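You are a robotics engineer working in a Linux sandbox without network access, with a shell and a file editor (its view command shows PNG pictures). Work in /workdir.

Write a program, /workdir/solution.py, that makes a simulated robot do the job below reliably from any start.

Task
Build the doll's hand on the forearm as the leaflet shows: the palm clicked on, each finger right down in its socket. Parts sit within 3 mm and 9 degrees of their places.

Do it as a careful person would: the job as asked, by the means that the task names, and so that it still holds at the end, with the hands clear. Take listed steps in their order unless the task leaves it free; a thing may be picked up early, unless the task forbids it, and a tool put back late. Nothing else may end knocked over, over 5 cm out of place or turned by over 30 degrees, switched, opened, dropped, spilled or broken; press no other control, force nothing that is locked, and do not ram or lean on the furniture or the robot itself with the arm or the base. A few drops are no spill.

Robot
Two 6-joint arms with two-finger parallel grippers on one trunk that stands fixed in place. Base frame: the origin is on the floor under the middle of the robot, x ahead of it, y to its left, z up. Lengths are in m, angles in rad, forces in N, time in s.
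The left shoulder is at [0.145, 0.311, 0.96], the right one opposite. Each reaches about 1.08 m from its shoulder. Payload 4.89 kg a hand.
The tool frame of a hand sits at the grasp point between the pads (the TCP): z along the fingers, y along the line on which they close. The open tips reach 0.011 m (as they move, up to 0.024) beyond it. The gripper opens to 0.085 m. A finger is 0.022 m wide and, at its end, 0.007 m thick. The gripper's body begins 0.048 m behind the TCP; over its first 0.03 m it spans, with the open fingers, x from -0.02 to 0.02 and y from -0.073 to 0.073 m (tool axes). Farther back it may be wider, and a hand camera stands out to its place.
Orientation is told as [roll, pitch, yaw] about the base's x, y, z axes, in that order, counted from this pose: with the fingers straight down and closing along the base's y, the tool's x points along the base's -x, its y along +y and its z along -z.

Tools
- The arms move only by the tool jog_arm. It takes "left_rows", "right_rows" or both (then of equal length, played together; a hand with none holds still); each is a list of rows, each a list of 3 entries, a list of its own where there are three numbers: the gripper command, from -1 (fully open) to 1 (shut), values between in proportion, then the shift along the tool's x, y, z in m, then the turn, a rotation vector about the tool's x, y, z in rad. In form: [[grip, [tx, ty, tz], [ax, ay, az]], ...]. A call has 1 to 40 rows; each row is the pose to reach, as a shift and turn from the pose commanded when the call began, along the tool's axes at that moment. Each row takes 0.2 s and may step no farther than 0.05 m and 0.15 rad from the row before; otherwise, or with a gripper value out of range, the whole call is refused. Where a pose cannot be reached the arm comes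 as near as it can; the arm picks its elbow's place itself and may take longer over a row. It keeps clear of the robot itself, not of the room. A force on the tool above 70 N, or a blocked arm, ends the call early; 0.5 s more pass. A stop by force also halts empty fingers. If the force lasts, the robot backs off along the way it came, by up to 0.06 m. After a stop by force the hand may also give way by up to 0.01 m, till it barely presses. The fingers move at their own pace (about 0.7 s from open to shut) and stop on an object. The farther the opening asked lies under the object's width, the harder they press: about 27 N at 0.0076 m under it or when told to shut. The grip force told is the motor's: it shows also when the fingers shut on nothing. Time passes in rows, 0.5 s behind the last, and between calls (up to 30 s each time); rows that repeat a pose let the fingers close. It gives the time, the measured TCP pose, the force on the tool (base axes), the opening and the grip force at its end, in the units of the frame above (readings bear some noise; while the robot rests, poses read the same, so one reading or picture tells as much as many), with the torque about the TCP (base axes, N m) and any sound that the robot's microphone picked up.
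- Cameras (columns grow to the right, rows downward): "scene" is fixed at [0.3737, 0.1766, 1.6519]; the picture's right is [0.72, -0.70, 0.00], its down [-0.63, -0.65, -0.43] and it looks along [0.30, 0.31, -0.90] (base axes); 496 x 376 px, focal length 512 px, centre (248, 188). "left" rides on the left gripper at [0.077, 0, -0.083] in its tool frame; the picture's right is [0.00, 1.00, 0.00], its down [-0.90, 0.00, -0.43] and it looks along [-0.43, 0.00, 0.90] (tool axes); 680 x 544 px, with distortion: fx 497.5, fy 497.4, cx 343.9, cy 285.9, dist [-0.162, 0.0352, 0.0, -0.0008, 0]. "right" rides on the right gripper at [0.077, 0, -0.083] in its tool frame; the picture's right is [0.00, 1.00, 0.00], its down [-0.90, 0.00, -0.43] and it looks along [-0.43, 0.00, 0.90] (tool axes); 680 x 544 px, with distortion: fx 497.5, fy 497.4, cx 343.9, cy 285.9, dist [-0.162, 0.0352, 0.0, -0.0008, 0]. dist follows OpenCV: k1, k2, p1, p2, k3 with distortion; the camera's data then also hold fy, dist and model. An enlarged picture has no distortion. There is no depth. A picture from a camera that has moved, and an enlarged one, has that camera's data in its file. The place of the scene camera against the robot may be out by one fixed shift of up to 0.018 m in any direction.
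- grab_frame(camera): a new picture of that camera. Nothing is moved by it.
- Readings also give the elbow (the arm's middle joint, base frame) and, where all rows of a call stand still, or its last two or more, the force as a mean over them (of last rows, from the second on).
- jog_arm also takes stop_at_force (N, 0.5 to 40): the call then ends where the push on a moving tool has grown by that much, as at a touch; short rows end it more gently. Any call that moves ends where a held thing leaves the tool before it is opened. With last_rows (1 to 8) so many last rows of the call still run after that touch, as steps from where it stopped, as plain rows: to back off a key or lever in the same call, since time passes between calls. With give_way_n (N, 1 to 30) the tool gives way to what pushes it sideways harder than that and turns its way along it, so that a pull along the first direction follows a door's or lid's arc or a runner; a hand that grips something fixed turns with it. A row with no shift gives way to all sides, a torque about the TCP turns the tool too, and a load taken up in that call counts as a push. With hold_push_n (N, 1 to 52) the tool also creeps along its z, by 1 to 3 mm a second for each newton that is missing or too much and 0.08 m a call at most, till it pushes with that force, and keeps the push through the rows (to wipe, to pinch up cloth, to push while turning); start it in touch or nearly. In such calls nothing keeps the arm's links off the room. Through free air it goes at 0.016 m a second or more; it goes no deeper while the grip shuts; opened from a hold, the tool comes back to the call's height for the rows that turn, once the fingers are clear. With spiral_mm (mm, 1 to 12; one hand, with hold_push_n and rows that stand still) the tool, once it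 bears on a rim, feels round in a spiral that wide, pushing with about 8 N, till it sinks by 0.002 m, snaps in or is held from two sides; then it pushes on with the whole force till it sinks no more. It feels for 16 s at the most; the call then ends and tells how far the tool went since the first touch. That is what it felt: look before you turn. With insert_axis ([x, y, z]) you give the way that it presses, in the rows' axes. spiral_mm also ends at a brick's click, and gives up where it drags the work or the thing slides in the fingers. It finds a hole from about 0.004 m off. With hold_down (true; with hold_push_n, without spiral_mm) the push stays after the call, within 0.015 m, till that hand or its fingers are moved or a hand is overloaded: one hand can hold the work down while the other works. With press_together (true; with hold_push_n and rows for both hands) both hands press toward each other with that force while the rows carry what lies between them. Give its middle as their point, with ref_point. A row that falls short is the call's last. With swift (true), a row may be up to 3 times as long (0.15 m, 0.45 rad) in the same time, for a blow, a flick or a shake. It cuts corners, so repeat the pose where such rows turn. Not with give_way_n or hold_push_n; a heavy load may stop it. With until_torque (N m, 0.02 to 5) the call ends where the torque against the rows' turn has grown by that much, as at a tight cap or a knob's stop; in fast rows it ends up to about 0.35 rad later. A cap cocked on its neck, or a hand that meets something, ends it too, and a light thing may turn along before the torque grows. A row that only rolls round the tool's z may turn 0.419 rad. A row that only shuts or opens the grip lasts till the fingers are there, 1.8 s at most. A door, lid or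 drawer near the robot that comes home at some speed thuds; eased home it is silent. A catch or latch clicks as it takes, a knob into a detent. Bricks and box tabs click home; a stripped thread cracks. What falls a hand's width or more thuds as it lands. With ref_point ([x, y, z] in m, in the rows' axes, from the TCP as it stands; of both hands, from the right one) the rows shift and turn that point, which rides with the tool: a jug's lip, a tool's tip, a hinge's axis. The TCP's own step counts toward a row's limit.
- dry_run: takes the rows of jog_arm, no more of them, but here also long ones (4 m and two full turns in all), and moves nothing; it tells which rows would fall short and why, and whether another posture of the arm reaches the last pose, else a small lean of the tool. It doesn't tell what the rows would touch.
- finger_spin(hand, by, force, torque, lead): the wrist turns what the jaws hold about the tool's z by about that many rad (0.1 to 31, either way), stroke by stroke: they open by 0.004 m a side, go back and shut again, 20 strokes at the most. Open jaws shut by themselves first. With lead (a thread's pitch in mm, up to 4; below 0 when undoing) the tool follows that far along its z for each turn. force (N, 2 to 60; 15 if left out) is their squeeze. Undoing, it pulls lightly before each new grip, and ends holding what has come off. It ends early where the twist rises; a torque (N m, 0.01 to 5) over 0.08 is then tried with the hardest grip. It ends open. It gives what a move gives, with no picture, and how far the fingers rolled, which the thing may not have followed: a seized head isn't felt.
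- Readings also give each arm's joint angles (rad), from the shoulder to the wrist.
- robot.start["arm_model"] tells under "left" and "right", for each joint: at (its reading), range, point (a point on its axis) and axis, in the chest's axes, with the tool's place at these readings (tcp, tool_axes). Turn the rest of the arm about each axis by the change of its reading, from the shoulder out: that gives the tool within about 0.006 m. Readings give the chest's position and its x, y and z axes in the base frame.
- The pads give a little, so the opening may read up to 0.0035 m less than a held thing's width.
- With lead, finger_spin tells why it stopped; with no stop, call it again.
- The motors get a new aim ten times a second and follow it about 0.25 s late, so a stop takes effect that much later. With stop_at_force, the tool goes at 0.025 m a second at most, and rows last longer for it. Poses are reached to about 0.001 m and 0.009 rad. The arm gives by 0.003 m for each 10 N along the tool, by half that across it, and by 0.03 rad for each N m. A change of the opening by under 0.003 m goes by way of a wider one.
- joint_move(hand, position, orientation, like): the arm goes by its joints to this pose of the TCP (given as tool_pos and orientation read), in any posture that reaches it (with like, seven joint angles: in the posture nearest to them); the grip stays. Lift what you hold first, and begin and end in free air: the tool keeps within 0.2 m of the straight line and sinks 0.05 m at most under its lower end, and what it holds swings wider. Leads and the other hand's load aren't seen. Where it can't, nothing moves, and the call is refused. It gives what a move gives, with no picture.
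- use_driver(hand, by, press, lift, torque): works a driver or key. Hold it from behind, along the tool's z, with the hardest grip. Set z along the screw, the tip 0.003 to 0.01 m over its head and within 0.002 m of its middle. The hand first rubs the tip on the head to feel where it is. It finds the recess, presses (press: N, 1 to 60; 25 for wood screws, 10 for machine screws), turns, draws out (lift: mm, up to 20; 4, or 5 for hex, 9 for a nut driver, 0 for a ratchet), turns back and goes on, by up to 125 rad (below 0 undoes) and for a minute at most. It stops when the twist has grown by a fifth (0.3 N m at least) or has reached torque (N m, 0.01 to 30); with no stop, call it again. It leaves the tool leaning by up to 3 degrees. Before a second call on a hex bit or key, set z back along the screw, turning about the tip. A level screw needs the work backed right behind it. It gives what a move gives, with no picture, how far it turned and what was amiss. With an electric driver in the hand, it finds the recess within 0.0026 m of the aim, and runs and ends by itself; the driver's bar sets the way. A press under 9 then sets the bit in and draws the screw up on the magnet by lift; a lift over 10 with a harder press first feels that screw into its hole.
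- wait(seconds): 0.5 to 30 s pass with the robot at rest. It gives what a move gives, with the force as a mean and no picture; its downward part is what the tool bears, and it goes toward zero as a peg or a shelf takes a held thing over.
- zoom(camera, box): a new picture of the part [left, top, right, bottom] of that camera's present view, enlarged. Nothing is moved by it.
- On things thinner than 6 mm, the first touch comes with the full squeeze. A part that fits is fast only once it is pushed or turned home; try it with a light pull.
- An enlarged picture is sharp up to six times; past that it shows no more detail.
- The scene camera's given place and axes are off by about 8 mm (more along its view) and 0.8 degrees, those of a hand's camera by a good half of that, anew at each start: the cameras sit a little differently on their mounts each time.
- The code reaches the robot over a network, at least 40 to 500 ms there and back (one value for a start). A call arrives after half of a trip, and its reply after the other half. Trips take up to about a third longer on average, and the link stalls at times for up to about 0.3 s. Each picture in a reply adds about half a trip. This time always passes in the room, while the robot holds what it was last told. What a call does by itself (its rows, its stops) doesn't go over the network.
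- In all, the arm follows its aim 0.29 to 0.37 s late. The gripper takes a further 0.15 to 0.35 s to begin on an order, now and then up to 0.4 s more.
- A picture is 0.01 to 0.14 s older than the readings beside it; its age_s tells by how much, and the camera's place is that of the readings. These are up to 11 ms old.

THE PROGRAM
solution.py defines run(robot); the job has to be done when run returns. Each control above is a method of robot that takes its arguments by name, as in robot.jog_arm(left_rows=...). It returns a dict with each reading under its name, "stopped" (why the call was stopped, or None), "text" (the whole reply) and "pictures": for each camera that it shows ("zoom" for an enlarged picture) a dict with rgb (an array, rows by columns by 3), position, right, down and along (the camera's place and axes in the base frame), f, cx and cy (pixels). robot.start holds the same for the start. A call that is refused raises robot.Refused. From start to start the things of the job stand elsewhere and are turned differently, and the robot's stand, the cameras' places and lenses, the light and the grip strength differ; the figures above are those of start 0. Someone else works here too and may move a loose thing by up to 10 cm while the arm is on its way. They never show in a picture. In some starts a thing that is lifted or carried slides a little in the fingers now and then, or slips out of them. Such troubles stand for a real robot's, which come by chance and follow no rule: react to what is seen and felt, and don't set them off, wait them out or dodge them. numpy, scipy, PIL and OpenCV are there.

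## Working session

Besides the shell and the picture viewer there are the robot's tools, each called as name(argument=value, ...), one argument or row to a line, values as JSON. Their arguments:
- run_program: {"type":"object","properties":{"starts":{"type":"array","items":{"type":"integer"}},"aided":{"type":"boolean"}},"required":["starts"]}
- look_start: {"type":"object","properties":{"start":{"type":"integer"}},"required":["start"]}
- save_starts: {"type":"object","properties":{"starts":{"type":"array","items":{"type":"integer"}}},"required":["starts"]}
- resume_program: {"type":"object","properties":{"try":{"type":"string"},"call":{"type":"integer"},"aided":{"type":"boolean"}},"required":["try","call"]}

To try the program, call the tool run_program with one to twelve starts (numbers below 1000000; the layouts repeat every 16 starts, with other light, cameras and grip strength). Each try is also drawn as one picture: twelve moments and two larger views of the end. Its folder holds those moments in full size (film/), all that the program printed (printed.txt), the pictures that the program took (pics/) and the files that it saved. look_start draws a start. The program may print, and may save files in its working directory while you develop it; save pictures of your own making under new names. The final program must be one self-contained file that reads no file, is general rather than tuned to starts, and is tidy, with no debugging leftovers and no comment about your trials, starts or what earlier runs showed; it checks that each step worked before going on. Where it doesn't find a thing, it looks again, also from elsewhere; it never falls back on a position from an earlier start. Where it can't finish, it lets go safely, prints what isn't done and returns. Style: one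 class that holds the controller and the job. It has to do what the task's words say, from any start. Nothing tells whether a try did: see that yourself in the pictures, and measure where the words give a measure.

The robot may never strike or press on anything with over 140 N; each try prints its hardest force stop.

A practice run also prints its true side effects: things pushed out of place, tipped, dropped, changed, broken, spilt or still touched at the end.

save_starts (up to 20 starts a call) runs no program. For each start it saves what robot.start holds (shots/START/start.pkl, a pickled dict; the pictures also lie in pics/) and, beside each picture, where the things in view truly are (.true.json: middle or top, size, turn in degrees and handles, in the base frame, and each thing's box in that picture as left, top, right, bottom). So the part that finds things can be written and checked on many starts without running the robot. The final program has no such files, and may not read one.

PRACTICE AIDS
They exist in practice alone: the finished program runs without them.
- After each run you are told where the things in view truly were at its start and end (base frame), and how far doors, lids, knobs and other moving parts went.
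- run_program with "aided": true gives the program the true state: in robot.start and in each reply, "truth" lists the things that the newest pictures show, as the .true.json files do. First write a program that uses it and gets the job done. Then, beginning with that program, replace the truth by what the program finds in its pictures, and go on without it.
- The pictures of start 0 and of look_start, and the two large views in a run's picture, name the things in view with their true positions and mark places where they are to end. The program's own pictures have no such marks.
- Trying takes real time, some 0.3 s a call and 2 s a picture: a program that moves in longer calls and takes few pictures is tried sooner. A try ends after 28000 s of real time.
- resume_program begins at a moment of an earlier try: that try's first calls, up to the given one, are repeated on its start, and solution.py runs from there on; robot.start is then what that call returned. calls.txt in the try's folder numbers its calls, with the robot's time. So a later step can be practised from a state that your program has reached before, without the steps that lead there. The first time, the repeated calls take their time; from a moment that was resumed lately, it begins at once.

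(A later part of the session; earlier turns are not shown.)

```bash
cd /workdir/dev; sed -n 1,420p core.py
```

```text
"""Builds the doll's hand on its forearm with the left arm, guided by the camera on that hand.

Every thing is described by a few convex pieces. Their outlines are fitted to the pictures to find where a thing
is, and their surfaces keep the gripper clear of it. Poses are 4 x 4 matrices; shapes are given in mm.
"""
from copy import copy
from itertools import product, takewhile
from types import SimpleNamespace

import cv2
import numpy as np
from numpy.linalg import inv, norm
from scipy.optimize import least_squares
from scipy.spatial import ConvexHull
from scipy.spatial.transform import Rotation

MM = 0.001
DEG = np.pi / 180
DOWN = np.diag([-1.0, 1.0, -1.0, 1.0])
FULL_OPENING = 85
USUAL_BENCH = 0.75
GOOD_FIT = 0.45

# Ways to plan a grasp, the most careful first: how far the tips may graze, and the length of the straight run-in.
MANNERS = [{'leeway': leeway * MM, 'run_in': run_in * MM} for leeway, run_in in ((2, 40), (7, 40), (7, 100))]

# Hue and its spread in degrees, then the strengths at which a colour begins to count and counts in full.
HUES = {'teal': (200, 45, 0.25, 0.55), 'green': (127, 25, 0.35, 0.7), 'purple': (-58, 19, 0.3, 0.65),
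        'pink': (-23, 16, 0.3, 0.6), 'red': (12, 20, 0.45, 0.85), 'yellow': (79, 14, 0.6, 1.0),
        'gold': (73, 18, 0.5, 0.85)}

# In the leaflet's order: length and radius, then x, z and slant of the socket's mouth on the palm.
FINGERS = {'pink': (42, 3.85, -18.45, 42.05, -21), 'red': (40, 4.7, 27.5, 25.15, 42),
           'green': (50, 4, -6.25, 45.45, -10), 'yellow': (55, 4, 6.15, 47.9, 0.5),
           'purple': (48, 4, 18.55, 45.15, 12)}
PEG = 13
WRIST_TOP = 91.7
BASE = 44.4, 34.5


def shift(x, y, z):
    pose = np.eye(4)
    pose[:3, 3] = x, y, z
    return pose


def turn(x, y, z):
    pose = np.eye(4)
    pose[:3, :3] = cv2.Rodrigues(np.array([x, y, z], float))[0]
    return pose


def spins(count, span=360):
    return [turn(0, 0, angle * DEG) for angle in np.arange(count) * span / count]


def either_way(about_x, about_y):
    return [turn(side * about_x * DEG, side * about_y * DEG, 0) for side in (1, -1)]


def rotvec(pose):
    return Rotation.from_matrix(pose[:3, :3]).as_rotvec()


def apply(pose, points):
    return np.asarray(points) @ pose[:3, :3].T + pose[:3, 3]


def ramp(value, low, high):
    return np.clip((value - low) / (high - low), 0, 1)


def first(pair):
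    return pair[0]


def wrap(angle):
    return (angle + np.pi) % (2 * np.pi) - np.pi


def on_level(slack):
    """The slack of a thing that can only slide and turn on the bench."""
    return slack, slack, 0.02, 0.01, 0.01, slack


def lathe(*profile):
    """Points of a round body about z, from (radius, height) pairs."""
    return loft(*[(0, radius, radius, z) for radius, z in profile], roundness=1)


def loft(*sections, roundness):
    """Points of a body with oval sections: (middle in x, half size in x, half size in y, height)."""
    around = np.linspace(0, 2 * np.pi, 32, endpoint=False)
    ring = np.c_[np.cos(around), np.sin(around)]
    ring = np.sign(ring) * np.abs(ring) ** roundness
    return MM * np.array([(middle + x * a, y * b, z) for middle, x, y, z in sections for a, b in ring])


def block(x, y, bottom, top):
    """Corners of a box about z, from its half sizes and heights."""
    return MM * np.array(list(product((-x, x), (-y, y), (bottom, top))))


def piece(colour, points, pose=np.eye(4), kind='solid'):
    """A convex piece of a thing. Its kind is solid, face (flat, seen from +z only) or hole."""
    return SimpleNamespace(colour=colour, points=apply(pose, points), kind=kind, axis=pose[:3, 2])


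def skin(shape):
    """The origin of a shape and points spread over its surface."""
    points = [np.zeros((1, 3))]
    for solid in (p.points for p in shape if p.kind == 'solid'):
        for corners in solid[ConvexHull(solid).simplices]:
            steps = int(norm(corners - np.roll(corners, 1, 0), axis=1).max() / (4 * MM)) + 1
            shares = [(i, j, steps - i - j) for i in range(steps + 1) for j in range(steps + 1 - i)]
            points.append(np.array(shares) / steps @ corners)
    points = np.vstack(points)
    return points[np.unique(np.round(points / (3 * MM)), axis=0, return_index=True)[1]]


def tip_reach(opening):
    return 24 - 13 * (opening / FULL_OPENING) ** 2.7


def gripper_boxes(width, opening):
    """Lower and upper corners of pad, bracket, knuckle, links, body, camera and its counterpart, on the +y side."""
    near, far, tip = width / 2, opening / 2, tip_reach(width)
    return MM * np.array([((-11, near, tip - 38), (11, far + 6.5, tip)), ((-7.5, near + 6, -30), (7.5, far + 13.5, tip - 6)),
                          ((-15, near, -38), (15, far + 33, tip - 40)), ((-20, -1, -100), (20, 64 + far / 5, -36)),
                          ((-38, -1, -260), (38, 25, -95)), ((-25, -1, -260), (25, 39, -95)),
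                          ((30, -1, -125), (99, 15, -80)), ((-54, -1, -122), (-30, 15, -81))])


def both_sides(boxes):
    """The corners of each of the gripper's boxes and of its mirror image."""
    return [box[list(product((0, 1), repeat=3)), (0, 1, 2)] * (1, side, 1) for box in boxes for side in (1, -1)]


def grips(height, width, depths, facings=(np.eye(4),), cost=0, leans=range(-90, 91, 15), off_centre=True):
    """Ways to hold a part at a height on its axis: the tool's pose in the part's frame, with a cost."""
    holds = [(0, depth) for depth in depths] + off_centre * [*product((-6, 6), depths), (-8.5, 2.3), (8.5, 2.3)]
    ways = []
    for facing, lean, (aside, depth), gap in product(facings, leans, holds, [gap for gap in (5, 2.5) if width + 2 * gap <= FULL_OPENING]):
        pose = shift(0, 0, height * MM) @ facing @ turn(0, lean * DEG, 0) @ DOWN
        pose = pose @ shift(aside * MM, 0, (depth - tip_reach(width)) * MM)
        boxes = gripper_boxes(width, width + 2 * gap)
        ways.append(SimpleNamespace(pose=pose, width=width, opening=width + 2 * gap, boxes=boxes, corners=np.vstack(both_sides(boxes)),
                                    cost=cost + abs(lean) / 20 + abs(aside) / 8 + 2 * (depths[0] / depth) ** 0.5 + 5 / gap, **MANNERS[0]))
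    return ways


def tilted(*tilts):
    """Rests at the given tilts in all directions, each with leeway in degrees."""
    return [(spin @ turn(0, tilt * DEG, 0), leeway) for tilt, count, leeway in tilts for spin in spins(count)]


def thing(name, shape, spot, middle, rests, **more):
    """spot: colour and radii of its patch in a picture. rests: ways it may lie, with the tilt (degrees) each allows."""
    return SimpleNamespace(name=name, shape=shape, skin=skin(shape), colour=spot[0], radii=spot[1:], rests=rests,
                           middle=MM * np.array(middle), coarseness=np.clip(spot[2] / 12, 0.8, 2),
                           pose=None, last_seen=None, pressed=False, done=False, false_leads=[], lain=[], **more)


def hoop(name, colour, outer, inner, height, spot, **more):
    shape = [piece(colour, lathe((outer, 0.1 * height), (outer, 0.9 * height)))]
    shape += [piece(colour, lathe((inner, share * height)), kind='hole') for share in (0.03, 0.97)]
    rests = tilted((0, 1, 0.1), (30, 8, 15), (75, 8, 15))
    return thing(name, shape, spot, (0, 0, height / 2), rests, turns=spins(24), lies=[[np.eye(4)], either_way(0, 30)], kind='hoop', push=4,
                 grips=grips(height / 2, 2 * outer, (height / 2 - 1.5, 1.2, 0.3)), **more)


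def socket(colour):
    _, _, x, z, slant = FINGERS[colour]
    return shift(x * MM, 0, z * MM) @ turn(0, slant * DEG, 0)


def finger(colour):
    length, r = FINGERS[colour][:2]
    shape = [piece(colour, lathe((r, length - 11.1), (0.98 * r, length - 5), (0.71 * r, length - 1.5), (0.27 * r, length))),
             piece('plain', lathe((1.04 * r, PEG), (1.08 * r, length - 11.1)))]
    rests = tilted((0, 1, 2), (25, 8, 15), (55, 14, 15), (90, 20, 15), (125, 14, 15), (155, 8, 15))
    ways = grips(length - 8, 2 * r, (7, 3, 1.5))
    for height in (length / 2 + 4, PEG + 5, PEG):
        ways += grips(height, 2 * r, (7, 3, 1.5), cost=3, leans=[lean for lean in range(-165, 166, 15) if abs(lean) > 30])
    ways += grips(length / 2, length, (3, 1.7), [turn(0, 0, 90 * DEG) @ end for end in either_way(90, 0)], cost=6, leans=[0])
    return thing(colour + ' finger', shape, (colour, 0, 5, 9), (0, 0, length - 6), rests, turns=spins(24), kind='finger',
                 grips=ways, lies=[either_way(0, tilt) for tilt in (90, 120, 60, 145)], push=9, entry=PEG * MM,
                 seat=shift(0, 0, WRIST_TOP * MM) @ socket(colour) @ shift(0, 0, -PEG * MM))


def palm_shape(pose):
    shape = [piece('plain', loft((0, 8, 8.3, 0), (1.4, 15.6, 8.8, 8), (2.4, 21.4, 8.5, 16), (0.85, 22.8, 8, 27),
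                                 (0.1, 23, 7, 37.2), roundness=0.7), pose)]
    for colour in FINGERS:
        shape += [piece('plain', lathe((5.2, -8), (5.2, -0.4), (4.6, 0.2)), pose @ socket(colour)),
                  piece('brass', lathe((3.25, 0)), pose @ socket(colour), 'face')]
    return shape


def palm():
    tipped = either_way(65, 0) + either_way(100, 0) + either_way(0, 65) + either_way(0, 118) + [DOWN]
    rests = [(spin, 2) for spin in spins(12)] + [(spin @ tip, 15) for tip in tipped for spin in spins(12)]
    ways = grips(31, 16, (8, 5), spins(2))
    for x, z, slant, width, cost in ((0, 41, 0, 47, 4), (4.5, 22, 0, 54, 5), (3, 24, 90, 48, 6), (-2, 24, 45, 52, 7)):
        across = [shift(x * MM, 0, 0) @ turn(0, slant * DEG, 0) @ turn(0, 0, angle * DEG) for angle in (90, -90)]
        ways += grips(z, width, (6, 4), across, cost)
    return thing('palm', palm_shape(np.eye(4)), ('plain', 0, 25, 33), (3, 0, 27), rests, turns=spins(1), kind='palm',
                 grips=ways, lies=[[np.eye(4)], either_way(90, 0), either_way(120, 0), either_way(55, 0)], push=18, entry=15 * MM,
                 seat=shift(0, 0, WRIST_TOP * MM))


class Setback(Exception):
    """A step went wrong in a way that is worth another try."""


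class GiveUp(Exception):
    """The job cannot be finished."""


class HandBuilder:
    def __init__(self, robot):
        self.robot = robot
        self.read(robot.start)
        self.aim, self.grip, self.sounds = self.tool, -1.0, ''
        self.shoulder = np.add(robot.start['chest position'], robot.start['arm_model']['left']['point'][0])
        self.lens = robot.start['pictures']['left']
        self.camera_on_tool = inv(self.tool) @ self.frame_of(self.lens)
        self.mount, self.tint, self.bench = np.eye(4), (0, 0), USUAL_BENCH
        self.held, self.overview, self.failed_grasps, self.knocks = None, None, [], 0

        flat = [(spin, 0.2) for spin in spins(6, 180)]
        self.stand = thing('stand', [piece('teal', lathe((16.2, 25), (17, 65), (16, 73.6))),
                                     piece('plain', block(*BASE, 0, 25)),
                                     piece('grey', lathe((11.35, 73.6), (11.35, 88.8), (9.7, 92))),
                                     piece('gold', block(4.7, 1.7, 92, 106.2))], ('teal', 0, 20, 30), (0, 0, 52), flat,
                           grips=grips(45, 33, (8,), spins(12), leans=(-75, -60, 60, 75), off_centre=False), slid=0)
        self.board = thing('board', [piece('board', block(42, 80, 0, 8))], ('board', 0, 70, 90), (0, 0, 8), flat)
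        self.tang = thing('tang', [piece('gold', block(4.7, 1.7, 0, 12))], ('gold', 0, 7.5, 10), (0, 0, 6), flat)
        self.rack = thing('rack', [piece('board', block(40, 65, 0, 20))], ('board', 0, 60, 80), (0, 0, 20), flat, slid=0,
                          grips=grips(15, 80, (3,), [shift(0, y * MM, 0) @ side for y in range(-60, 61, 15) for side in spins(4)[1::2]],
                                      leans=range(-45, 46, 15), off_centre=False))
        self.cuff = hoop('cuff', 'plain', 19, 12.35, 10, ('plain', 12, 19, 23), seat=shift(0, 0, 73.6 * MM), entry=33 * MM)
        self.palm = palm()
        self.ring = hoop('ring', 'gold', 6.8, 4.96, 8, ('gold', 0, 7.5, 10), entry=42 * MM,
                         seat=shift(0, 0, WRIST_TOP * MM) @ socket('yellow'))
        self.fingers = [finger(colour) for colour in FINGERS]
        self.parts = [self.cuff, self.palm, *self.fingers, self.ring]

    # The arm

    def read(self, reply):
        self.tool = shift(*reply['left_tool_pos'])
        self.tool[:3, :3] = Rotation.from_euler('xyz', reply['left_orientation']).as_matrix() @ DOWN[:3, :3]
        self.opening = reply['left_opening'] / MM

    def jog(self, path, **options):
        """Plays a list of tool poses. Tells whether the call was stopped."""
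        steps = [inv(self.aim) @ pose for pose in path]
        reply = self.robot.jog_arm(left_rows=[[self.grip, s[:3, 3].tolist(), rotvec(s).tolist()] for s in steps], **options)
        self.read(reply)
        self.sounds += str(reply.get('heard', ''))
        error = inv(path[-1]) @ self.tool
        calm = len(path) > 1 and path[-1] is path[-2]
        if reply['stopped'] or 'hold_push_n' in options or norm(error[:3, 3]) > (1.5 if calm else 10) * MM:
            self.aim = self.tool
        else:
            self.aim = path[-1] @ shift(*0.25 * calm * error[:3, 3]) @ turn(*0.25 * calm * rotvec(error))
        if self.held and self.opening < self.held.grip.width - 4:
            part, self.held, self.grip = self.held.part, None, -1.0
            part.pose, part.last_seen, part.lain = None, self.tool[:3, 3], []
            raise Setback(f'the {part.name} slipped out')
        return bool(reply['stopped'])

    def posture(self, tool):
        """The arm's heading and the wrist's pitch, side and roll angles; then the place of the wrist's first joint."""
        x, y, z = apply(tool, [0, 0, -0.242]) - self.shoulder
        radius = max(np.hypot(x, y), 0.14)
        heading = np.arctan2(y, x) + np.arcsin(0.133 / radius)
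        axes = turn(0, 0, -heading) @ tool @ DOWN
        pitch, roll = np.arctan2(axes[0, 2], axes[2, 2]), np.arctan2(axes[1, 0], axes[1, 1])
        joint = np.sqrt(radius ** 2 - 0.133 ** 2) - 0.1 * np.cos(pitch), z + 0.1 * np.sin(pitch)
        return np.array([heading, pitch, np.arcsin(np.clip(-axes[1, 2], -1, 1)), roll]), joint

    def wrist_is_clear(self, heading, pitch, out, up):
        """Whether the wrist's housings stay off the bench, the doll's hand and the leaflet that leans back behind it."""
        height = self.shoulder[2] + up - self.bench
        if self.stand.pose is None or height < 0.08:
            return height >= 0.08
        x, y, _ = apply(turn(0, 0, -heading), self.stand.pose[:3, 3] - self.shoulder)
        gap = np.hypot(max(out - x, x - out - 0.1 * np.cos(pitch), 0), max(y - 0.02, -y - 0.133, 0))
        behind = np.hypot(out + 0.1 * np.cos(pitch), 0.133) - np.hypot(x, y)
        return (height > 0.24 or gap > 0.11) and behind < 0.14 + 0.7 * (height - 0.1 * np.sin(pitch))

    def effort(self, tool):
        """How awkward a tool pose is; infinite out of reach, with the wrist in the way, or with the hand near its own arm."""
        if tool[2, 2] > 0.15:
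            return np.inf
        (heading, pitch, side, roll), (out, up) = self.posture(tool)
        stretch = np.hypot(out, up)
        if not (0.26 < stretch < 0.8 and -1.6 < pitch < 0.8 and -1.1 < side < 0.8 and abs(roll) < 2.8
                and self.wrist_is_clear(heading, pitch, out, up)):
            return np.inf
        slope = np.arctan2(up, out) - np.arccos(stretch / 0.82)
        forearm = np.array([np.cos(slope), 0, np.sin(slope)])
        camera = apply(turn(0, 0, -heading), apply(tool, [0.09, 0, -0.1]) - self.shoulder) - [out, 0, up]
        if norm(camera - min(camera @ forearm, 0) * forearm) < 0.11:
            return np.inf
        return 1.5 * (pitch ** 2 + side ** 2) + 3 * max(pitch, 0) ** 2 + 0.25 * roll ** 2 + 3 * ramp(stretch, 0.77, 0.8)

    def between(self, start, end, shares):
        """Tool poses on the straight line between two, with the wrist's joints turning evenly."""
        first, last = self.posture(start)[0], self.posture(end)[0]
        for share in shares:
            heading, pitch, side, roll = first + share * (last - first)
            place = shift(*start[:3, 3] + share * (end - start)[:3, 3])
            yield place @ turn(0, 0, heading) @ turn(0, pitch, 0) @ turn(side, 0, 0) @ turn(0, 0, roll) @ DOWN

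    def move(self, target, step=0.045, rest=0, **options):
        """Goes to a tool pose in a straight line. Tells whether a touch ended the move."""
        angle = np.abs(self.posture(target)[0] - self.posture(self.aim)[0])
        rows = int(1.3 * max(norm((target - self.aim)[:3, 3]) / step, (angle[0] + angle[3] + norm(angle[1:3])) / 0.135)) + 1
        if rows + rest > 40:
            return any(self.move(pose, step, rest, **options) for pose in list(self.between(self.aim, target, (0.5, 1))))
        shares = np.arange(1, rows + 1) / rows
        shares = 0.55 * shares + 0.45 * np.sin(shares * np.pi / 2) ** 2
        stopped = self.jog([*self.between(self.aim, target, shares)] + [target] * rest, **options)
        if not (stopped and options) and norm((self.tool - target)[:3, 3]) > 10 * MM:
            self.knocks += stopped
            raise Setback('the arm was held up')
        return stopped

    def aloft(self, tool):
        """The tool pose, raised till the wrist, the gripper and its load pass over all the things."""
        points = np.vstack(both_sides(gripper_boxes(0, self.opening)))
        if self.held:
            points = np.vstack([points, apply(self.held.pose, self.held.part.skin)])
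        top = max([self.bench + 0.11] + [cloud[:, 2].max() for cloud in self.clouds(self.held and self.held.part)])
        lowest = min(apply(tool, points)[:, 2].min(), self.shoulder[2] + self.posture(tool)[1][1] - 0.045)
        return shift(0, 0, max(0, top + 0.025 - lowest)) @ tool

    def overhead(self, tool, level):
        """The tool pose raised to a level, and drawn toward the robot as far as the arm's reach asks."""
        tool = shift(0, 0, max(0, level - tool[2, 3])) @ tool
        (heading, *_), (out, up) = self.posture(tool)
        return shift(*apply(turn(0, 0, heading), [min(0, np.sqrt(0.79 ** 2 - up ** 2) - out), 0, 0])) @ tool

    def fly(self, target):
        """Goes to a tool pose by way of a height that is clear of everything."""
        level = max(self.aloft(shift(0, 0, -pose[2, 3]) @ pose)[2, 3]
                    for pose in self.between(self.aim, target, np.linspace(0, 1, 5)))
        for pose in (self.aim, target):
            if pose[2, 3] < level - 3 * MM:
                self.move(self.overhead(pose, level))
        if target[2, 3] < level - 3 * MM:
            self.creep(target)
        else:
            self.move(target, rest=2)

    def creep(self, target):
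        """Goes to a tool pose among the things, where nothing should be touched before the end."""
        start = self.aim
        if self.move(target, 0.01, rest=2, stop_at_force=6) and norm((self.tool - target)[:3, 3]) > 2.5 * MM:
            self.move(start, 0.02)
            raise Setback('something is in the way')

    def set_opening(self, opening, rows=3):
        self.grip = float(np.clip(1 - 2 * opening / FULL_OPENING, -1, 1))
        self.jog([self.aim] * rows)

    def park_right_arm(self):
        axes = Rotation.from_euler('xyz', self.robot.start['right_orientation']).as_matrix() @ DOWN[:3, :3]
        way = axes.T @ [-0.05, -0.22, 0.05]
        self.robot.jog_arm(right_rows=[[-1, (way * row / 7).tolist(), [0, 0, 0]] for row in range(1, 8)])

    # Pictures

    def view(self, point, distance, lean=0.45, yaw=0):
        """A tool pose whose camera faces a point, leaning and turned from the arm's heading as far as it reaches."""
        heading = self.posture(shift(*point) @ DOWN)[0][0]
        easy = np.r_[self.shoulder[:2] + 0.65 * (point - self.shoulder)[:2] / norm((point - self.shoulder)[:2]), self.bench]
        for nearer, share in product(np.linspace(0, 1, 11), repeat=2):
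            facing = turn(0, 0, heading + yaw * (1 - share ** 2)) @ turn(0, -lean - share * (1 - lean), 0) @ DOWN
            camera = shift(*point + nearer * (easy - point)) @ facing @ turn(0, 0, np.pi / 2) @ shift(0, 0, -distance)
            tool = self.aloft(camera @ inv(self.camera_on_tool))
            if self.effort(tool) < np.inf:
                return tool
        raise Setback('the place to look at is out of reach')

    @staticmethod
    def frame_of(shot):
        frame = shift(*shot['position'])
        frame[:3, :3] = Rotation.from_matrix(np.array([shot['right'], shot['down'], shot['along']]).T).as_matrix()
        return frame

    def develop(self, shot):
        """Splits a picture into brightness and two colour ratios, which shadows leave alone."""
        logs = np.log(cv2.GaussianBlur(shot['rgb'].astype(np.float32), (0, 0), 0.7) + 4)
        return SimpleNamespace(frame=self.frame_of(shot), f=shot['f'], centre=np.array([shot['cx'], shot['cy']]) - 0.5,
                               u=logs[..., 0] - logs[..., 1], v=logs[..., 1] - logs[..., 2], light=logs.mean(2),
                               hidden=np.zeros(logs.shape[:2], bool), clutter=np.zeros(logs.shape[:2], bool), maps={})

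    def snap(self, point, zoom):
        """An enlarged picture around a point, with the gripper's fingers marked as hiding what is behind them."""
        seen = apply(inv(self.tool @ self.camera_on_tool @ self.mount), point)
        ray = np.clip(seen[:2] / max(seen[2], 0.01), -0.8, 0.8)
        ray = ray * np.polyval([*self.lens['dist'][1::-1], 1], ray @ ray)
        size = np.array(self.lens['rgb'].shape[1::-1])
        middle = np.clip(self.lens['f'] * ray + [self.lens['cx'], self.lens['cy']], size / 2 / zoom, size - size / 2 / zoom)
        box = np.r_[middle - size / 2 / zoom, middle + size / 2 / zoom].round().astype(int).tolist()
        picture = self.develop(self.robot.zoom(camera='left', box=box)['pictures']['zoom'])
        return self.hide(picture, apply(self.tool, both_sides(gripper_boxes(self.opening, self.opening)[:3])))

    def camera(self, picture):
        return picture.frame @ self.mount

    def pixels(self, picture, points):
        seen = apply(inv(self.camera(picture)), points)
        return picture.centre + picture.f * seen[..., :2] / np.maximum(seen[..., 2:], 0.01)

    def shows(self, picture, points):
```

```bash
cd /workdir/dev; sed -n 420,760p core.py
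```

```text
    def shows(self, picture, points):
        """Which of the points lie in the open part of a picture."""
        pixels = self.pixels(picture, points).reshape(-1, 2)
        inside = np.clip(pixels, 4, np.array(picture.light.shape[::-1]) - 5)
        return (pixels == inside).all(1) & ~picture.hidden[tuple(inside.astype(int).T[::-1])]

    def cover(self, picture, bodies):
        """The pixels that convex bodies take up."""
        covered = np.zeros(picture.light.shape, np.uint8)
        for body in bodies:
            cv2.fillConvexPoly(covered, cv2.convexHull(self.pixels(picture, body).round().astype(np.int32)), 1)
        return covered > 0

    def hide(self, picture, bodies):
        """A copy of the picture in which convex bodies are left out of all fits."""
        picture = copy(picture)
        picture.hidden = picture.hidden | self.cover(picture, bodies)
        return picture

    def balance(self, picture):
        """Takes the camera's colour cast from the bench, the commonest warm and bright colour in the picture."""
        warm = (picture.u > 0.05) & (picture.v > 0.08) & (picture.light > np.percentile(picture.light, 60))
        counts = np.histogram2d(picture.u[warm], picture.v[warm], 100, [[0, 1], [0, 1]])[0]
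        peak = np.unravel_index(cv2.GaussianBlur(counts, (0, 0), 2).argmax(), counts.shape)
        self.tint = (peak[0] + 0.5) / 100 - 0.14, (peak[1] + 0.5) / 100 - 0.22

    def colour_map(self, picture, colour):
        """How much each pixel has a colour. Any colour without a hue stands for what is not wood."""
        if colour not in picture.maps:
            u, v = picture.u - self.tint[0], picture.v - self.tint[1]
            if colour in HUES:
                hue, spread, faint, full = HUES[colour]
                off = np.abs(wrap(np.arctan2(v, u) - hue * DEG)) / DEG
                found = ramp(off, 1.25 * spread, 0.75 * spread) * ramp(np.hypot(u, v), faint, full)
            elif colour == 'board':
                found = ramp(u + v, 0.3, 0.58) * ramp(v, 0.75, 0.6)
            elif colour == 'brass':
                found = ramp(u + v, -0.1, 0.35)
            else:
                found = ramp(u + v, 0.34, 0.1) * ramp(np.hypot(u, v), 0.5, 0.35)
            picture.maps[colour] = found.astype(np.float32)
        return picture.maps[colour]

    def on_plane(self, picture, pixel, height):
        eye = self.camera(picture)
        ray = eye[:3, :3] @ np.r_[(pixel - picture.centre) / picture.f, 1]
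        return eye[:3, 3] + ray * (height - eye[2, 3]) / min(ray[2], -0.1)

    def spots(self, picture, item, height, count=6):
        """Places at the given height where a patch like that of the thing stands out, best first."""
        rows, columns = picture.light.shape
        corners = np.array([self.on_plane(picture, np.array(c), height)[:2] for c in product((0, columns), (0, rows))])
        eye = self.camera(picture)
        low, high = (np.clip(c, eye[:2, 3] - 0.9, eye[:2, 3] + 0.9) for c in (corners.min(0), corners.max(0)))
        inner, outer, clear = item.radii
        cell = max(outer * MM / 8, (eye[2, 3] - height) / picture.f)
        lens = np.array([[picture.f, 0, picture.centre[0]], [0, picture.f, picture.centre[1]], [0, 0, 1]])
        warp = lens @ (inv(eye) @ shift(*low, height))[:3, [0, 1, 3]] * [cell, cell, 1]
        flat = cv2.warpPerspective(self.colour_map(picture, item.colour) * ~picture.hidden, warp,
                                   tuple(((high - low) / cell).astype(int) + 1), flags=cv2.INTER_LINEAR | cv2.WARP_INVERSE_MAP)
        size = int(1.3 * clear * MM / cell) + 1
        radius = np.hypot(*np.mgrid[-size:size + 1, -size:size + 1]) * cell / MM
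        flat = cv2.morphologyEx(flat, cv2.MORPH_TOPHAT, (radius <= outer).astype(np.uint8))
        patch = (radius >= inner) & (radius <= outer)
        around = (radius < 0.75 * inner) | (radius >= clear) & (radius <= 1.3 * clear)
        score = cv2.filter2D(flat, -1, patch / patch.sum() - around / around.sum(), borderType=cv2.BORDER_CONSTANT)
        found = []
        while len(found) < count and score.max() > 0.12:
            row, column = np.unravel_index(score.argmax(), score.shape)
            found.append(np.r_[low + cell * np.array([column, row]), height])
            cv2.circle(score, (int(column), int(row)), int(0.7 * size), 0, -1)
        return found

    # Fitting shapes to pictures

    def outline(self, picture, shape, pose):
        """Visible points along the outlines of a shape: for each piece the points, pixels and outward directions."""
        view = inv(self.camera(picture)) @ pose
        hulls = []
        for part in shape:
            seen = apply(view, part.points)
            middle = seen.mean(0)
            if seen[:, 2].min() < 0.02 or part.kind == 'face' and view[:3, :3] @ part.axis @ middle > -0.25 * norm(middle):
                continue
            pixels = picture.centre + picture.f * seen[:, :2] / seen[:, 2:]
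            order = cv2.convexHull(pixels.astype(np.float32), returnPoints=False).ravel()
            order = np.r_[order, order[0]]
            sides = np.diff(pixels[order], axis=0)
            lengths = norm(sides, axis=1) + 1e-9
            hulls.append(SimpleNamespace(part=part, depth=middle[2], points=part.points[order], pixels=pixels[order],
                                         lengths=lengths, normals=sides[:, ::-1] * [1, -1] / lengths[:, None]))
        for hull in hulls:
            run = np.r_[0, np.cumsum(hull.lengths)]
            count = int(np.clip(run[-1] * hull.depth / picture.f / (0.8 * MM), 16, 64))
            at = (np.arange(count) + 0.5) * run[-1] / count
            side = np.searchsorted(run, at) - 1
            share = ((at - run[side]) / hull.lengths[side])[:, None]
            points = hull.points[side] * (1 - share) + hull.points[side + 1] * share
            pixels = self.pixels(picture, apply(pose, points))
            keep, hole = self.shows(picture, apply(pose, points)), hull.part.kind == 'hole'
            for other in hulls:
                if other is not hull and other.part.kind == hull.part.kind != 'face':
                    inside = (pixels @ other.normals.T - (other.pixels[:-1] * other.normals).sum(1)).max(1) < 1
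                    blends_in = other.part.colour == hull.part.colour and (hull.part.colour in HUES or not hole)
                    if other.depth < hull.depth or blends_in:
                        keep &= inside == hole
            if keep.any():
                yield hull.part.colour, points[keep], pixels[keep], hull.normals[side[keep]] * (-1 if hole else 1)

    def edges(self, picture, shape, pose, reach):
        """Matches the outline with edges within reach. Rows: point, normal of the edge's plane of sight, strength."""
        blur = max(1.5, 0.25 * reach * picture.f / max((inv(self.camera(picture)) @ pose)[2, 3], 0.05))
        taps = np.arange(-21, 22) / 3
        tried = taps[9:-9]
        gap = taps[:, None] - tried
        inner, outer = (np.maximum(sign * gap, 0) * np.exp(-gap ** 2 / 2) for sign in (-1, 1))
        inner, outer = inner / inner.sum(0), outer / outer.sum(0)
        rows = [np.zeros((0, 7))]
        for colour, points, pixels, normals in self.outline(picture, shape, pose):
            lines = (pixels[:, None] + normals[:, None] * (taps * blur)[:, None]).astype(np.float32)
            hue, light = (cv2.remap(image, lines, None, cv2.INTER_LINEAR, borderMode=cv2.BORDER_REPLICATE)
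                          for image in (self.colour_map(picture, colour), picture.light))
            step = hue @ (inner - outer)
            strength = np.maximum(step, 0)
            if colour not in HUES:
                strength += 0.4 * (hue @ inner) * (step > -0.2) * ramp(np.abs(light @ (inner - outer)), 0, 0.4)
            best = (strength * (1 - 0.02 * tried ** 2)).argmax(1)
            found = pixels + normals * (tried[best] * blur)[:, None]
            planes = np.c_[normals, -(normals * (found - picture.centre)).sum(1) / picture.f]
            strength = ramp(strength[np.arange(len(best)), best], 0.12, 0.5) * (best > 0) * (best < len(tried) - 1)
            rows.append(np.c_[points, planes / norm(planes, axis=1)[:, None], strength])
        return np.vstack(rows)

    def fit(self, pictures, shape, guess, slack, axes, reaches=(4, 2.5, 1.5, 0.8, 0.8), start=None):
        """Moves a shape onto its edges in the pictures. Gives the share of its outline that was found, and its pose.

        slack says how far the guess may be out, in mm and degrees, along and about the given axes.
        """
        stiffness = 1 / (np.array(slack) * [MM, MM, MM, DEG, DEG, DEG]) ** 2
        pose = guess if start is None else start
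        moved = inv(axes) @ pose @ inv(guess) @ axes
        move = np.r_[moved[:3, 3], rotvec(moved)]
        for reach in reaches:
            rows = [(self.edges(p, shape, pose, reach * MM), inv(axes) @ self.camera(p), p.f) for p in pictures]
            points = apply(inv(axes) @ guess, np.vstack([r[:, :3] for r, _, _ in rows]))
            planes = np.vstack([r[:, 3:6] @ eye[:3, :3].T for r, eye, _ in rows])
            eyes = np.vstack([np.tile(eye[:3, 3], (len(r), 1)) for r, eye, _ in rows])
            noise = np.concatenate([np.full(len(r), max(0.25 * reach * MM, 0.7 * norm(eye[:3, 3]) / f)) for r, eye, f in rows])
            strength = np.concatenate([r[:, 6] for r, _, _ in rows])
            if len(strength) < 10:
                return 0.0, guess
            for _ in range(3):
                turned = apply(turn(*move[3:]), points)
                errors = (planes * (turned + move[:3] - eyes)).sum(1)
                slopes = np.c_[planes, np.cross(turned, planes)]
                weights = 0.3 * strength / (noise ** 2 + errors ** 2)
                move = move - np.linalg.solve(slopes.T * weights @ slopes + np.diag(stiffness),
                                              slopes.T @ (weights * errors) + stiffness * move)
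            pose = axes @ shift(*move[:3]) @ turn(*move[3:]) @ inv(axes) @ guess
        return float((strength * np.exp(-0.5 * (errors / (1.5 * noise)) ** 2)).sum() / max(len(strength), 30)), pose

    def refit(self, item, pictures, slack):
        """Fits a thing where it is believed to be."""
        return self.fit(pictures, item.shape, item.pose, slack, shift(*apply(item.pose, item.middle)),
                        np.geomspace(4, item.coarseness, 5))

    def anchors(self, item, pictures, height):
        """Where the middle of a thing may be. Two pictures give the height as well."""
        if len(pictures) == 1:
            return self.spots(pictures[0], item, height)
        found = []
        eyes = [self.camera(picture)[:3, 3] for picture in pictures]
        for pair in product(*(self.spots(picture, item, height) for picture in pictures)):
            rays = np.subtract(pair, eyes)
            ends = eyes + rays * np.linalg.lstsq(rays.T * [1, -1], eyes[1] - eyes[0], rcond=None)[0][:, None]
            if norm(ends[0] - ends[1]) < 0.5 * item.radii[1] * MM + 2 * MM and -0.06 < ends[0, 2] - height < 0.2:
                found.append(ends.mean(0))
        return found

    def stands_out(self, item, picture, pose):
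        """From 0 to 1, how plainly a thing at a pose is in view, filled with its colour and surrounded by another."""
        own = [p for p in item.shape if p.colour == item.colour]
        filled = self.cover(picture, [apply(pose, p.points) for p in own if p.kind == 'solid'])
        if item is self.cuff or item is self.ring:
            filled &= ~np.logical_and(*(self.cover(picture, [apply(pose, p.points)]) for p in own if p.kind == 'hole'))
        elif pose[:3, 2] @ (self.camera(picture) - pose)[:3, 3] < 0:
            filled &= ~self.cover(picture, [apply(pose, p.points) for p in item.shape if p.kind == 'solid' and p.colour != item.colour])
        band = int(0.25 * np.sqrt(filled.sum())) + 3
        around = cv2.blur(filled * np.uint8(255), (band, band)) > 0
        colour, free = self.colour_map(picture, item.colour), ~picture.hidden
        inside, outside = (colour[where & free].sum() / (1 + (where & free).sum()) for where in (filled, around & ~filled))
        return ramp(inside - outside, 0.1, 0.45) * ramp(self.shows(picture, apply(pose, item.skin)).mean(), 0.3, 0.7)

    def match(self, item, pictures, anchor, rests):
        """Tries every way in which a thing may lie at a place. Gives the best score and its pose."""
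        reaches = np.geomspace(max(4, item.radii[1] / 2), item.coarseness, 7)
        slab = item.colour == 'board'
        height_slack = 0.3 if slab else (8 if item is self.stand else 3) * len(pictures) ** 2
        trials = []
        for rest, tilt in rests:
            middle = anchor
            if len(pictures) == 1 and not slab:
                height = self.bench + 5 * MM + (item.middle - item.skin) @ rest[2, :3]
                middle = self.on_plane(pictures[0], self.pixels(pictures[0], anchor), height.max())
            guess = shift(*middle - apply(rest, item.middle)) @ rest
            problem = pictures, item.shape, guess, (30, 30, height_slack, tilt, tilt, 30), shift(*middle)
            trials.append((0, guess, problem, 0.04 * (tilt < 5)))
        for stage, count in ((reaches[:3], 5 + len(rests) // 4), (reaches[2:5], 5)):
            trials = [(*self.fit(*problem, stage, start), problem, bonus) for _, start, problem, bonus in trials]
            trials = sorted(trials, key=lambda trial: -trial[0] - 3 * trial[3])[:count]
        best = 0, None
        for _, start, problem, bonus in trials:
            quality, pose = self.fit(*problem, reaches[4:], start)
            if not bonus and quality > 0.7 * max(best[0], GOOD_FIT):
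                tips = [problem[4] @ spin @ turn(0.3, 0, 0) @ inv(problem[4] @ spin) @ pose for spin in spins(4)]
                quality, pose = max([(quality, pose)] + [self.fit(*problem, reaches[3:], tip) for tip in tips], key=first)
            if quality + bonus > best[0]:
                score = (quality + bonus) * max(self.stands_out(item, picture, pose) for picture in pictures)
                best = max(best, (score, pose), key=first)
        return best

    def worth_a_look(self, item, place):
        """Whether a place is near the stand, not in the air, and has not been searched for the thing in vain.

        Of the two wooden slabs, the rack is the one that fingers were seen standing in.
        """
        if item.colour == 'board':
            return (self.rack.last_seen is not None and norm(place - self.rack.last_seen) < 0.1) == (item is self.rack)
        away, height = norm((place - self.stand.pose[:3, 3])[:2]), place[2] - self.bench
        return (away < 0.4 and -0.01 < height and (height < 0.07 or away < 0.08)
                and all(norm((place - lead)[:2]) > 0.025 for lead in item.false_leads))

    def detect(self, item, pictures, near=None, least=GOOD_FIT):
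        """Tries a thing on each likely patch. Gives the best pose, or None. Ring and tang must beat each other."""
        rests = item.rests + ([(self.seat(item), 10)] if near is not None else [])
        rival = {'ring': self.tang, 'tang': self.ring}.get(item.name)
        best = least, None
        for anchor in self.anchors(item, pictures[:1] if item.colour == 'board' else pictures, self.bench + item.middle[2]):
            if item is self.stand or self.worth_a_look(item, anchor) and (near is None or norm(anchor - near) < 0.06):
                score, pose = self.match(item, pictures, anchor, rests)
                if (score > best[0] and not all(self.in_clutter(picture, item, pose) for picture in pictures)
                        and not (rival and self.match(rival, pictures, anchor, rival.rests)[0] > score)):
                    best = score, pose
        return best[1]

    def settled(self, part, pose):
        """A round part's pose with its y level; squared up, and laid on the bench or a slab, if it nearly is so."""
        heading, tilt = np.arctan2(pose[1, 2], pose[0, 2]), np.arccos(np.clip(pose[2, 2], -1, 1))
        if part.kind == 'hoop' and tilt > np.pi / 2:
            heading, tilt = heading + np.pi, np.pi - tilt
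        square = np.round(tilt / (np.pi / 2)) * np.pi / 2
        rest = turn(0, 0, heading) @ turn(0, square if abs(tilt - square) < (12 if part.kind == 'hoop' else 3.5) * DEG else tilt, 0)
        pose = shift(*apply(pose, part.middle) - apply(rest, part.middle)) @ rest
        gap = min(self.bench + MM * np.array([0, 8, 20, 25]) - apply(pose, part.skin)[:, 2].min(), key=abs)
        return shift(0, 0, gap) @ pose if abs(gap) < 3 * MM and (part.kind == 'hoop' or tilt > 0.3) else pose

    # What is where

    def seat(self, part):
        return self.stand.pose @ part.seat

    def clouds(self, without=None):
        """Surface points of every thing whose place is known."""
        return [apply(self.seat(item) if item.done else item.pose, item.skin)
                for item in (self.stand, self.board, self.tang, self.rack, *self.parts)
                if item is not without and (item.done or item.pose is not None)]

    def behind_parts(self, pictures, *shown, stand=None):
        """The pictures with the held part and the built ones left out, except those to be shown."""
        stand = self.stand.pose if stand is None else stand
        bodies = [apply(stand @ part.seat, part.skin) for part in self.parts if part.done and part not in shown]
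        if self.held:
            bodies.append(apply(self.tool @ self.held.pose, self.held.part.skin))
        return [self.hide(picture, bodies) for picture in pictures]

    def on_bench(self, picture):
        """The picture for finding loose parts: without the stand, and with large things that are not wood marked as clutter."""
        base, *bodies = [p.points for p in self.stand.shape[1:]] + [block(19, 0.5, 5, 19) + [0, -35 * MM, 0]]
        if self.cuff.done:
            bodies.append(apply(self.cuff.seat, self.cuff.skin))
        picture = self.hide(picture, [apply(self.stand.pose, body) for body in bodies])
        base, plain = self.cover(picture, [apply(self.stand.pose, base)]), self.colour_map(picture, 'plain')
        if (base & (plain > 0.5)).any():
            paler = ramp(picture.light - np.percentile(picture.light[base & (plain > 0.5)], 40), 0.2, 0.45)
            plain = np.where(base, plain * paler, plain).astype(np.float32)
        size = 0.04 * picture.f / norm(self.on_plane(picture, picture.centre, self.bench) - picture.frame[:3, 3])
        foreign = cv2.blur(np.maximum(plain, self.colour_map(picture, 'teal')) * ~base, (int(size),) * 2) > 0.5
        core = cv2.distanceTransform(foreign.astype(np.uint8), cv2.DIST_L2, 3) > size
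        picture.clutter = cv2.distanceTransform((~core).astype(np.uint8), cv2.DIST_L2, 3) < 1.1 * size
        picture.maps = {**picture.maps, 'plain': plain * ~picture.clutter}
        return picture

    def in_clutter(self, picture, item, pose):
        body = apply(pose, item.skin)
        pixel = self.pixels(picture, np.r_[body[:, :2].mean(0), body[:, 2].min()]).astype(int)[::-1]
        return picture.clutter[tuple(np.clip(pixel, 0, np.array(picture.clutter.shape) - 1))]

    def clear_sight(self, tool, point, without=None):
        """From 0 to 1, how well the camera sees past the known things to a point."""
        ray = (tool @ self.camera_on_tool)[:3, 3] - point
        offsets = np.vstack([point + [0, 1, 0.1]] + self.clouds(without)) - point
        offsets = offsets[offsets[:, 2] > 5 * MM]
        along = offsets @ ray / norm(ray)
        return min((norm(offsets - np.outer(along, ray / norm(ray)), axis=1) / (0.012 + 0.1 * np.abs(along))).min(), 1)

    def track_stand(self, pictures, slack=4, guesses=()):
        """Refits the stand with the palm on it, if that is built. Tells whether it is about where it was."""
        shape = self.stand.shape
        if self.palm.done:
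            shape = shape[:2] + palm_shape(self.palm.seat)
        views = [(guess, self.behind_parts(pictures, self.palm, stand=guess)) for guess in (self.stand.pose, *guesses)]
        quality, pose = max((self.fit(view, shape, guess, on_level(slack), guess, np.geomspace(reach, 0.7, 7))
                             for guess, view in views for reach in (2.5, 2 * slack)), key=first)
        if quality > GOOD_FIT:
            self.stand.pose = pose
        return quality > GOOD_FIT

    def look_twice(self, point, distance, zoom, part=None):
        """Two pictures of a point from where the least is in the way, a little apart: to both sides of a lying finger."""
        heading, pairs = self.posture(shift(*point) @ DOWN)[0][0], []
        lying = part in self.fingers and abs(part.pose[2, 2]) < 0.7
        for lean, yaw in product((0.35, 0.05, -0.2), (0, -1.3, 1.3)):
            along = np.arctan2(part.pose[1, 2], part.pose[0, 2]) if lying else heading + yaw
            side = apply(turn(0, 0, along), [0, 0.2 * distance, 0])
            pairs.append([self.view(point + offset, distance, lean, yaw) for offset in (side, -side)])
        pair = max(pairs, key=lambda pair: round(5 * min(self.clear_sight(tool, point, part) for tool in pair)))
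        pictures = []
        for tool in sorted(pair, key=lambda tool: norm((tool - self.tool)[:3, 3])):
            self.fly(tool)
            pictures.append(self.snap(point, zoom))
        return pictures

    def places(self, likely, spacing, radius):
        """Places on the bench to look at, the nearest to the likely place first."""
        centre = self.stand.pose if self.stand.pose is not None else shift(*likely)
        steps = spacing * np.arange(-2, 3)
        grid = [apply(centre, [x, y, 0]) for x, y in product(steps, steps[1:-1]) if np.hypot(x, y) < radius]
        grid = [np.r_[place[:2], self.bench] for place in [likely] + sorted(grid, key=lambda place: norm((place - likely)[:2]))]
        return [place for place in grid if 0.3 < norm((place - self.shoulder)[:2]) < 1.05]

    def find_stand(self):
```

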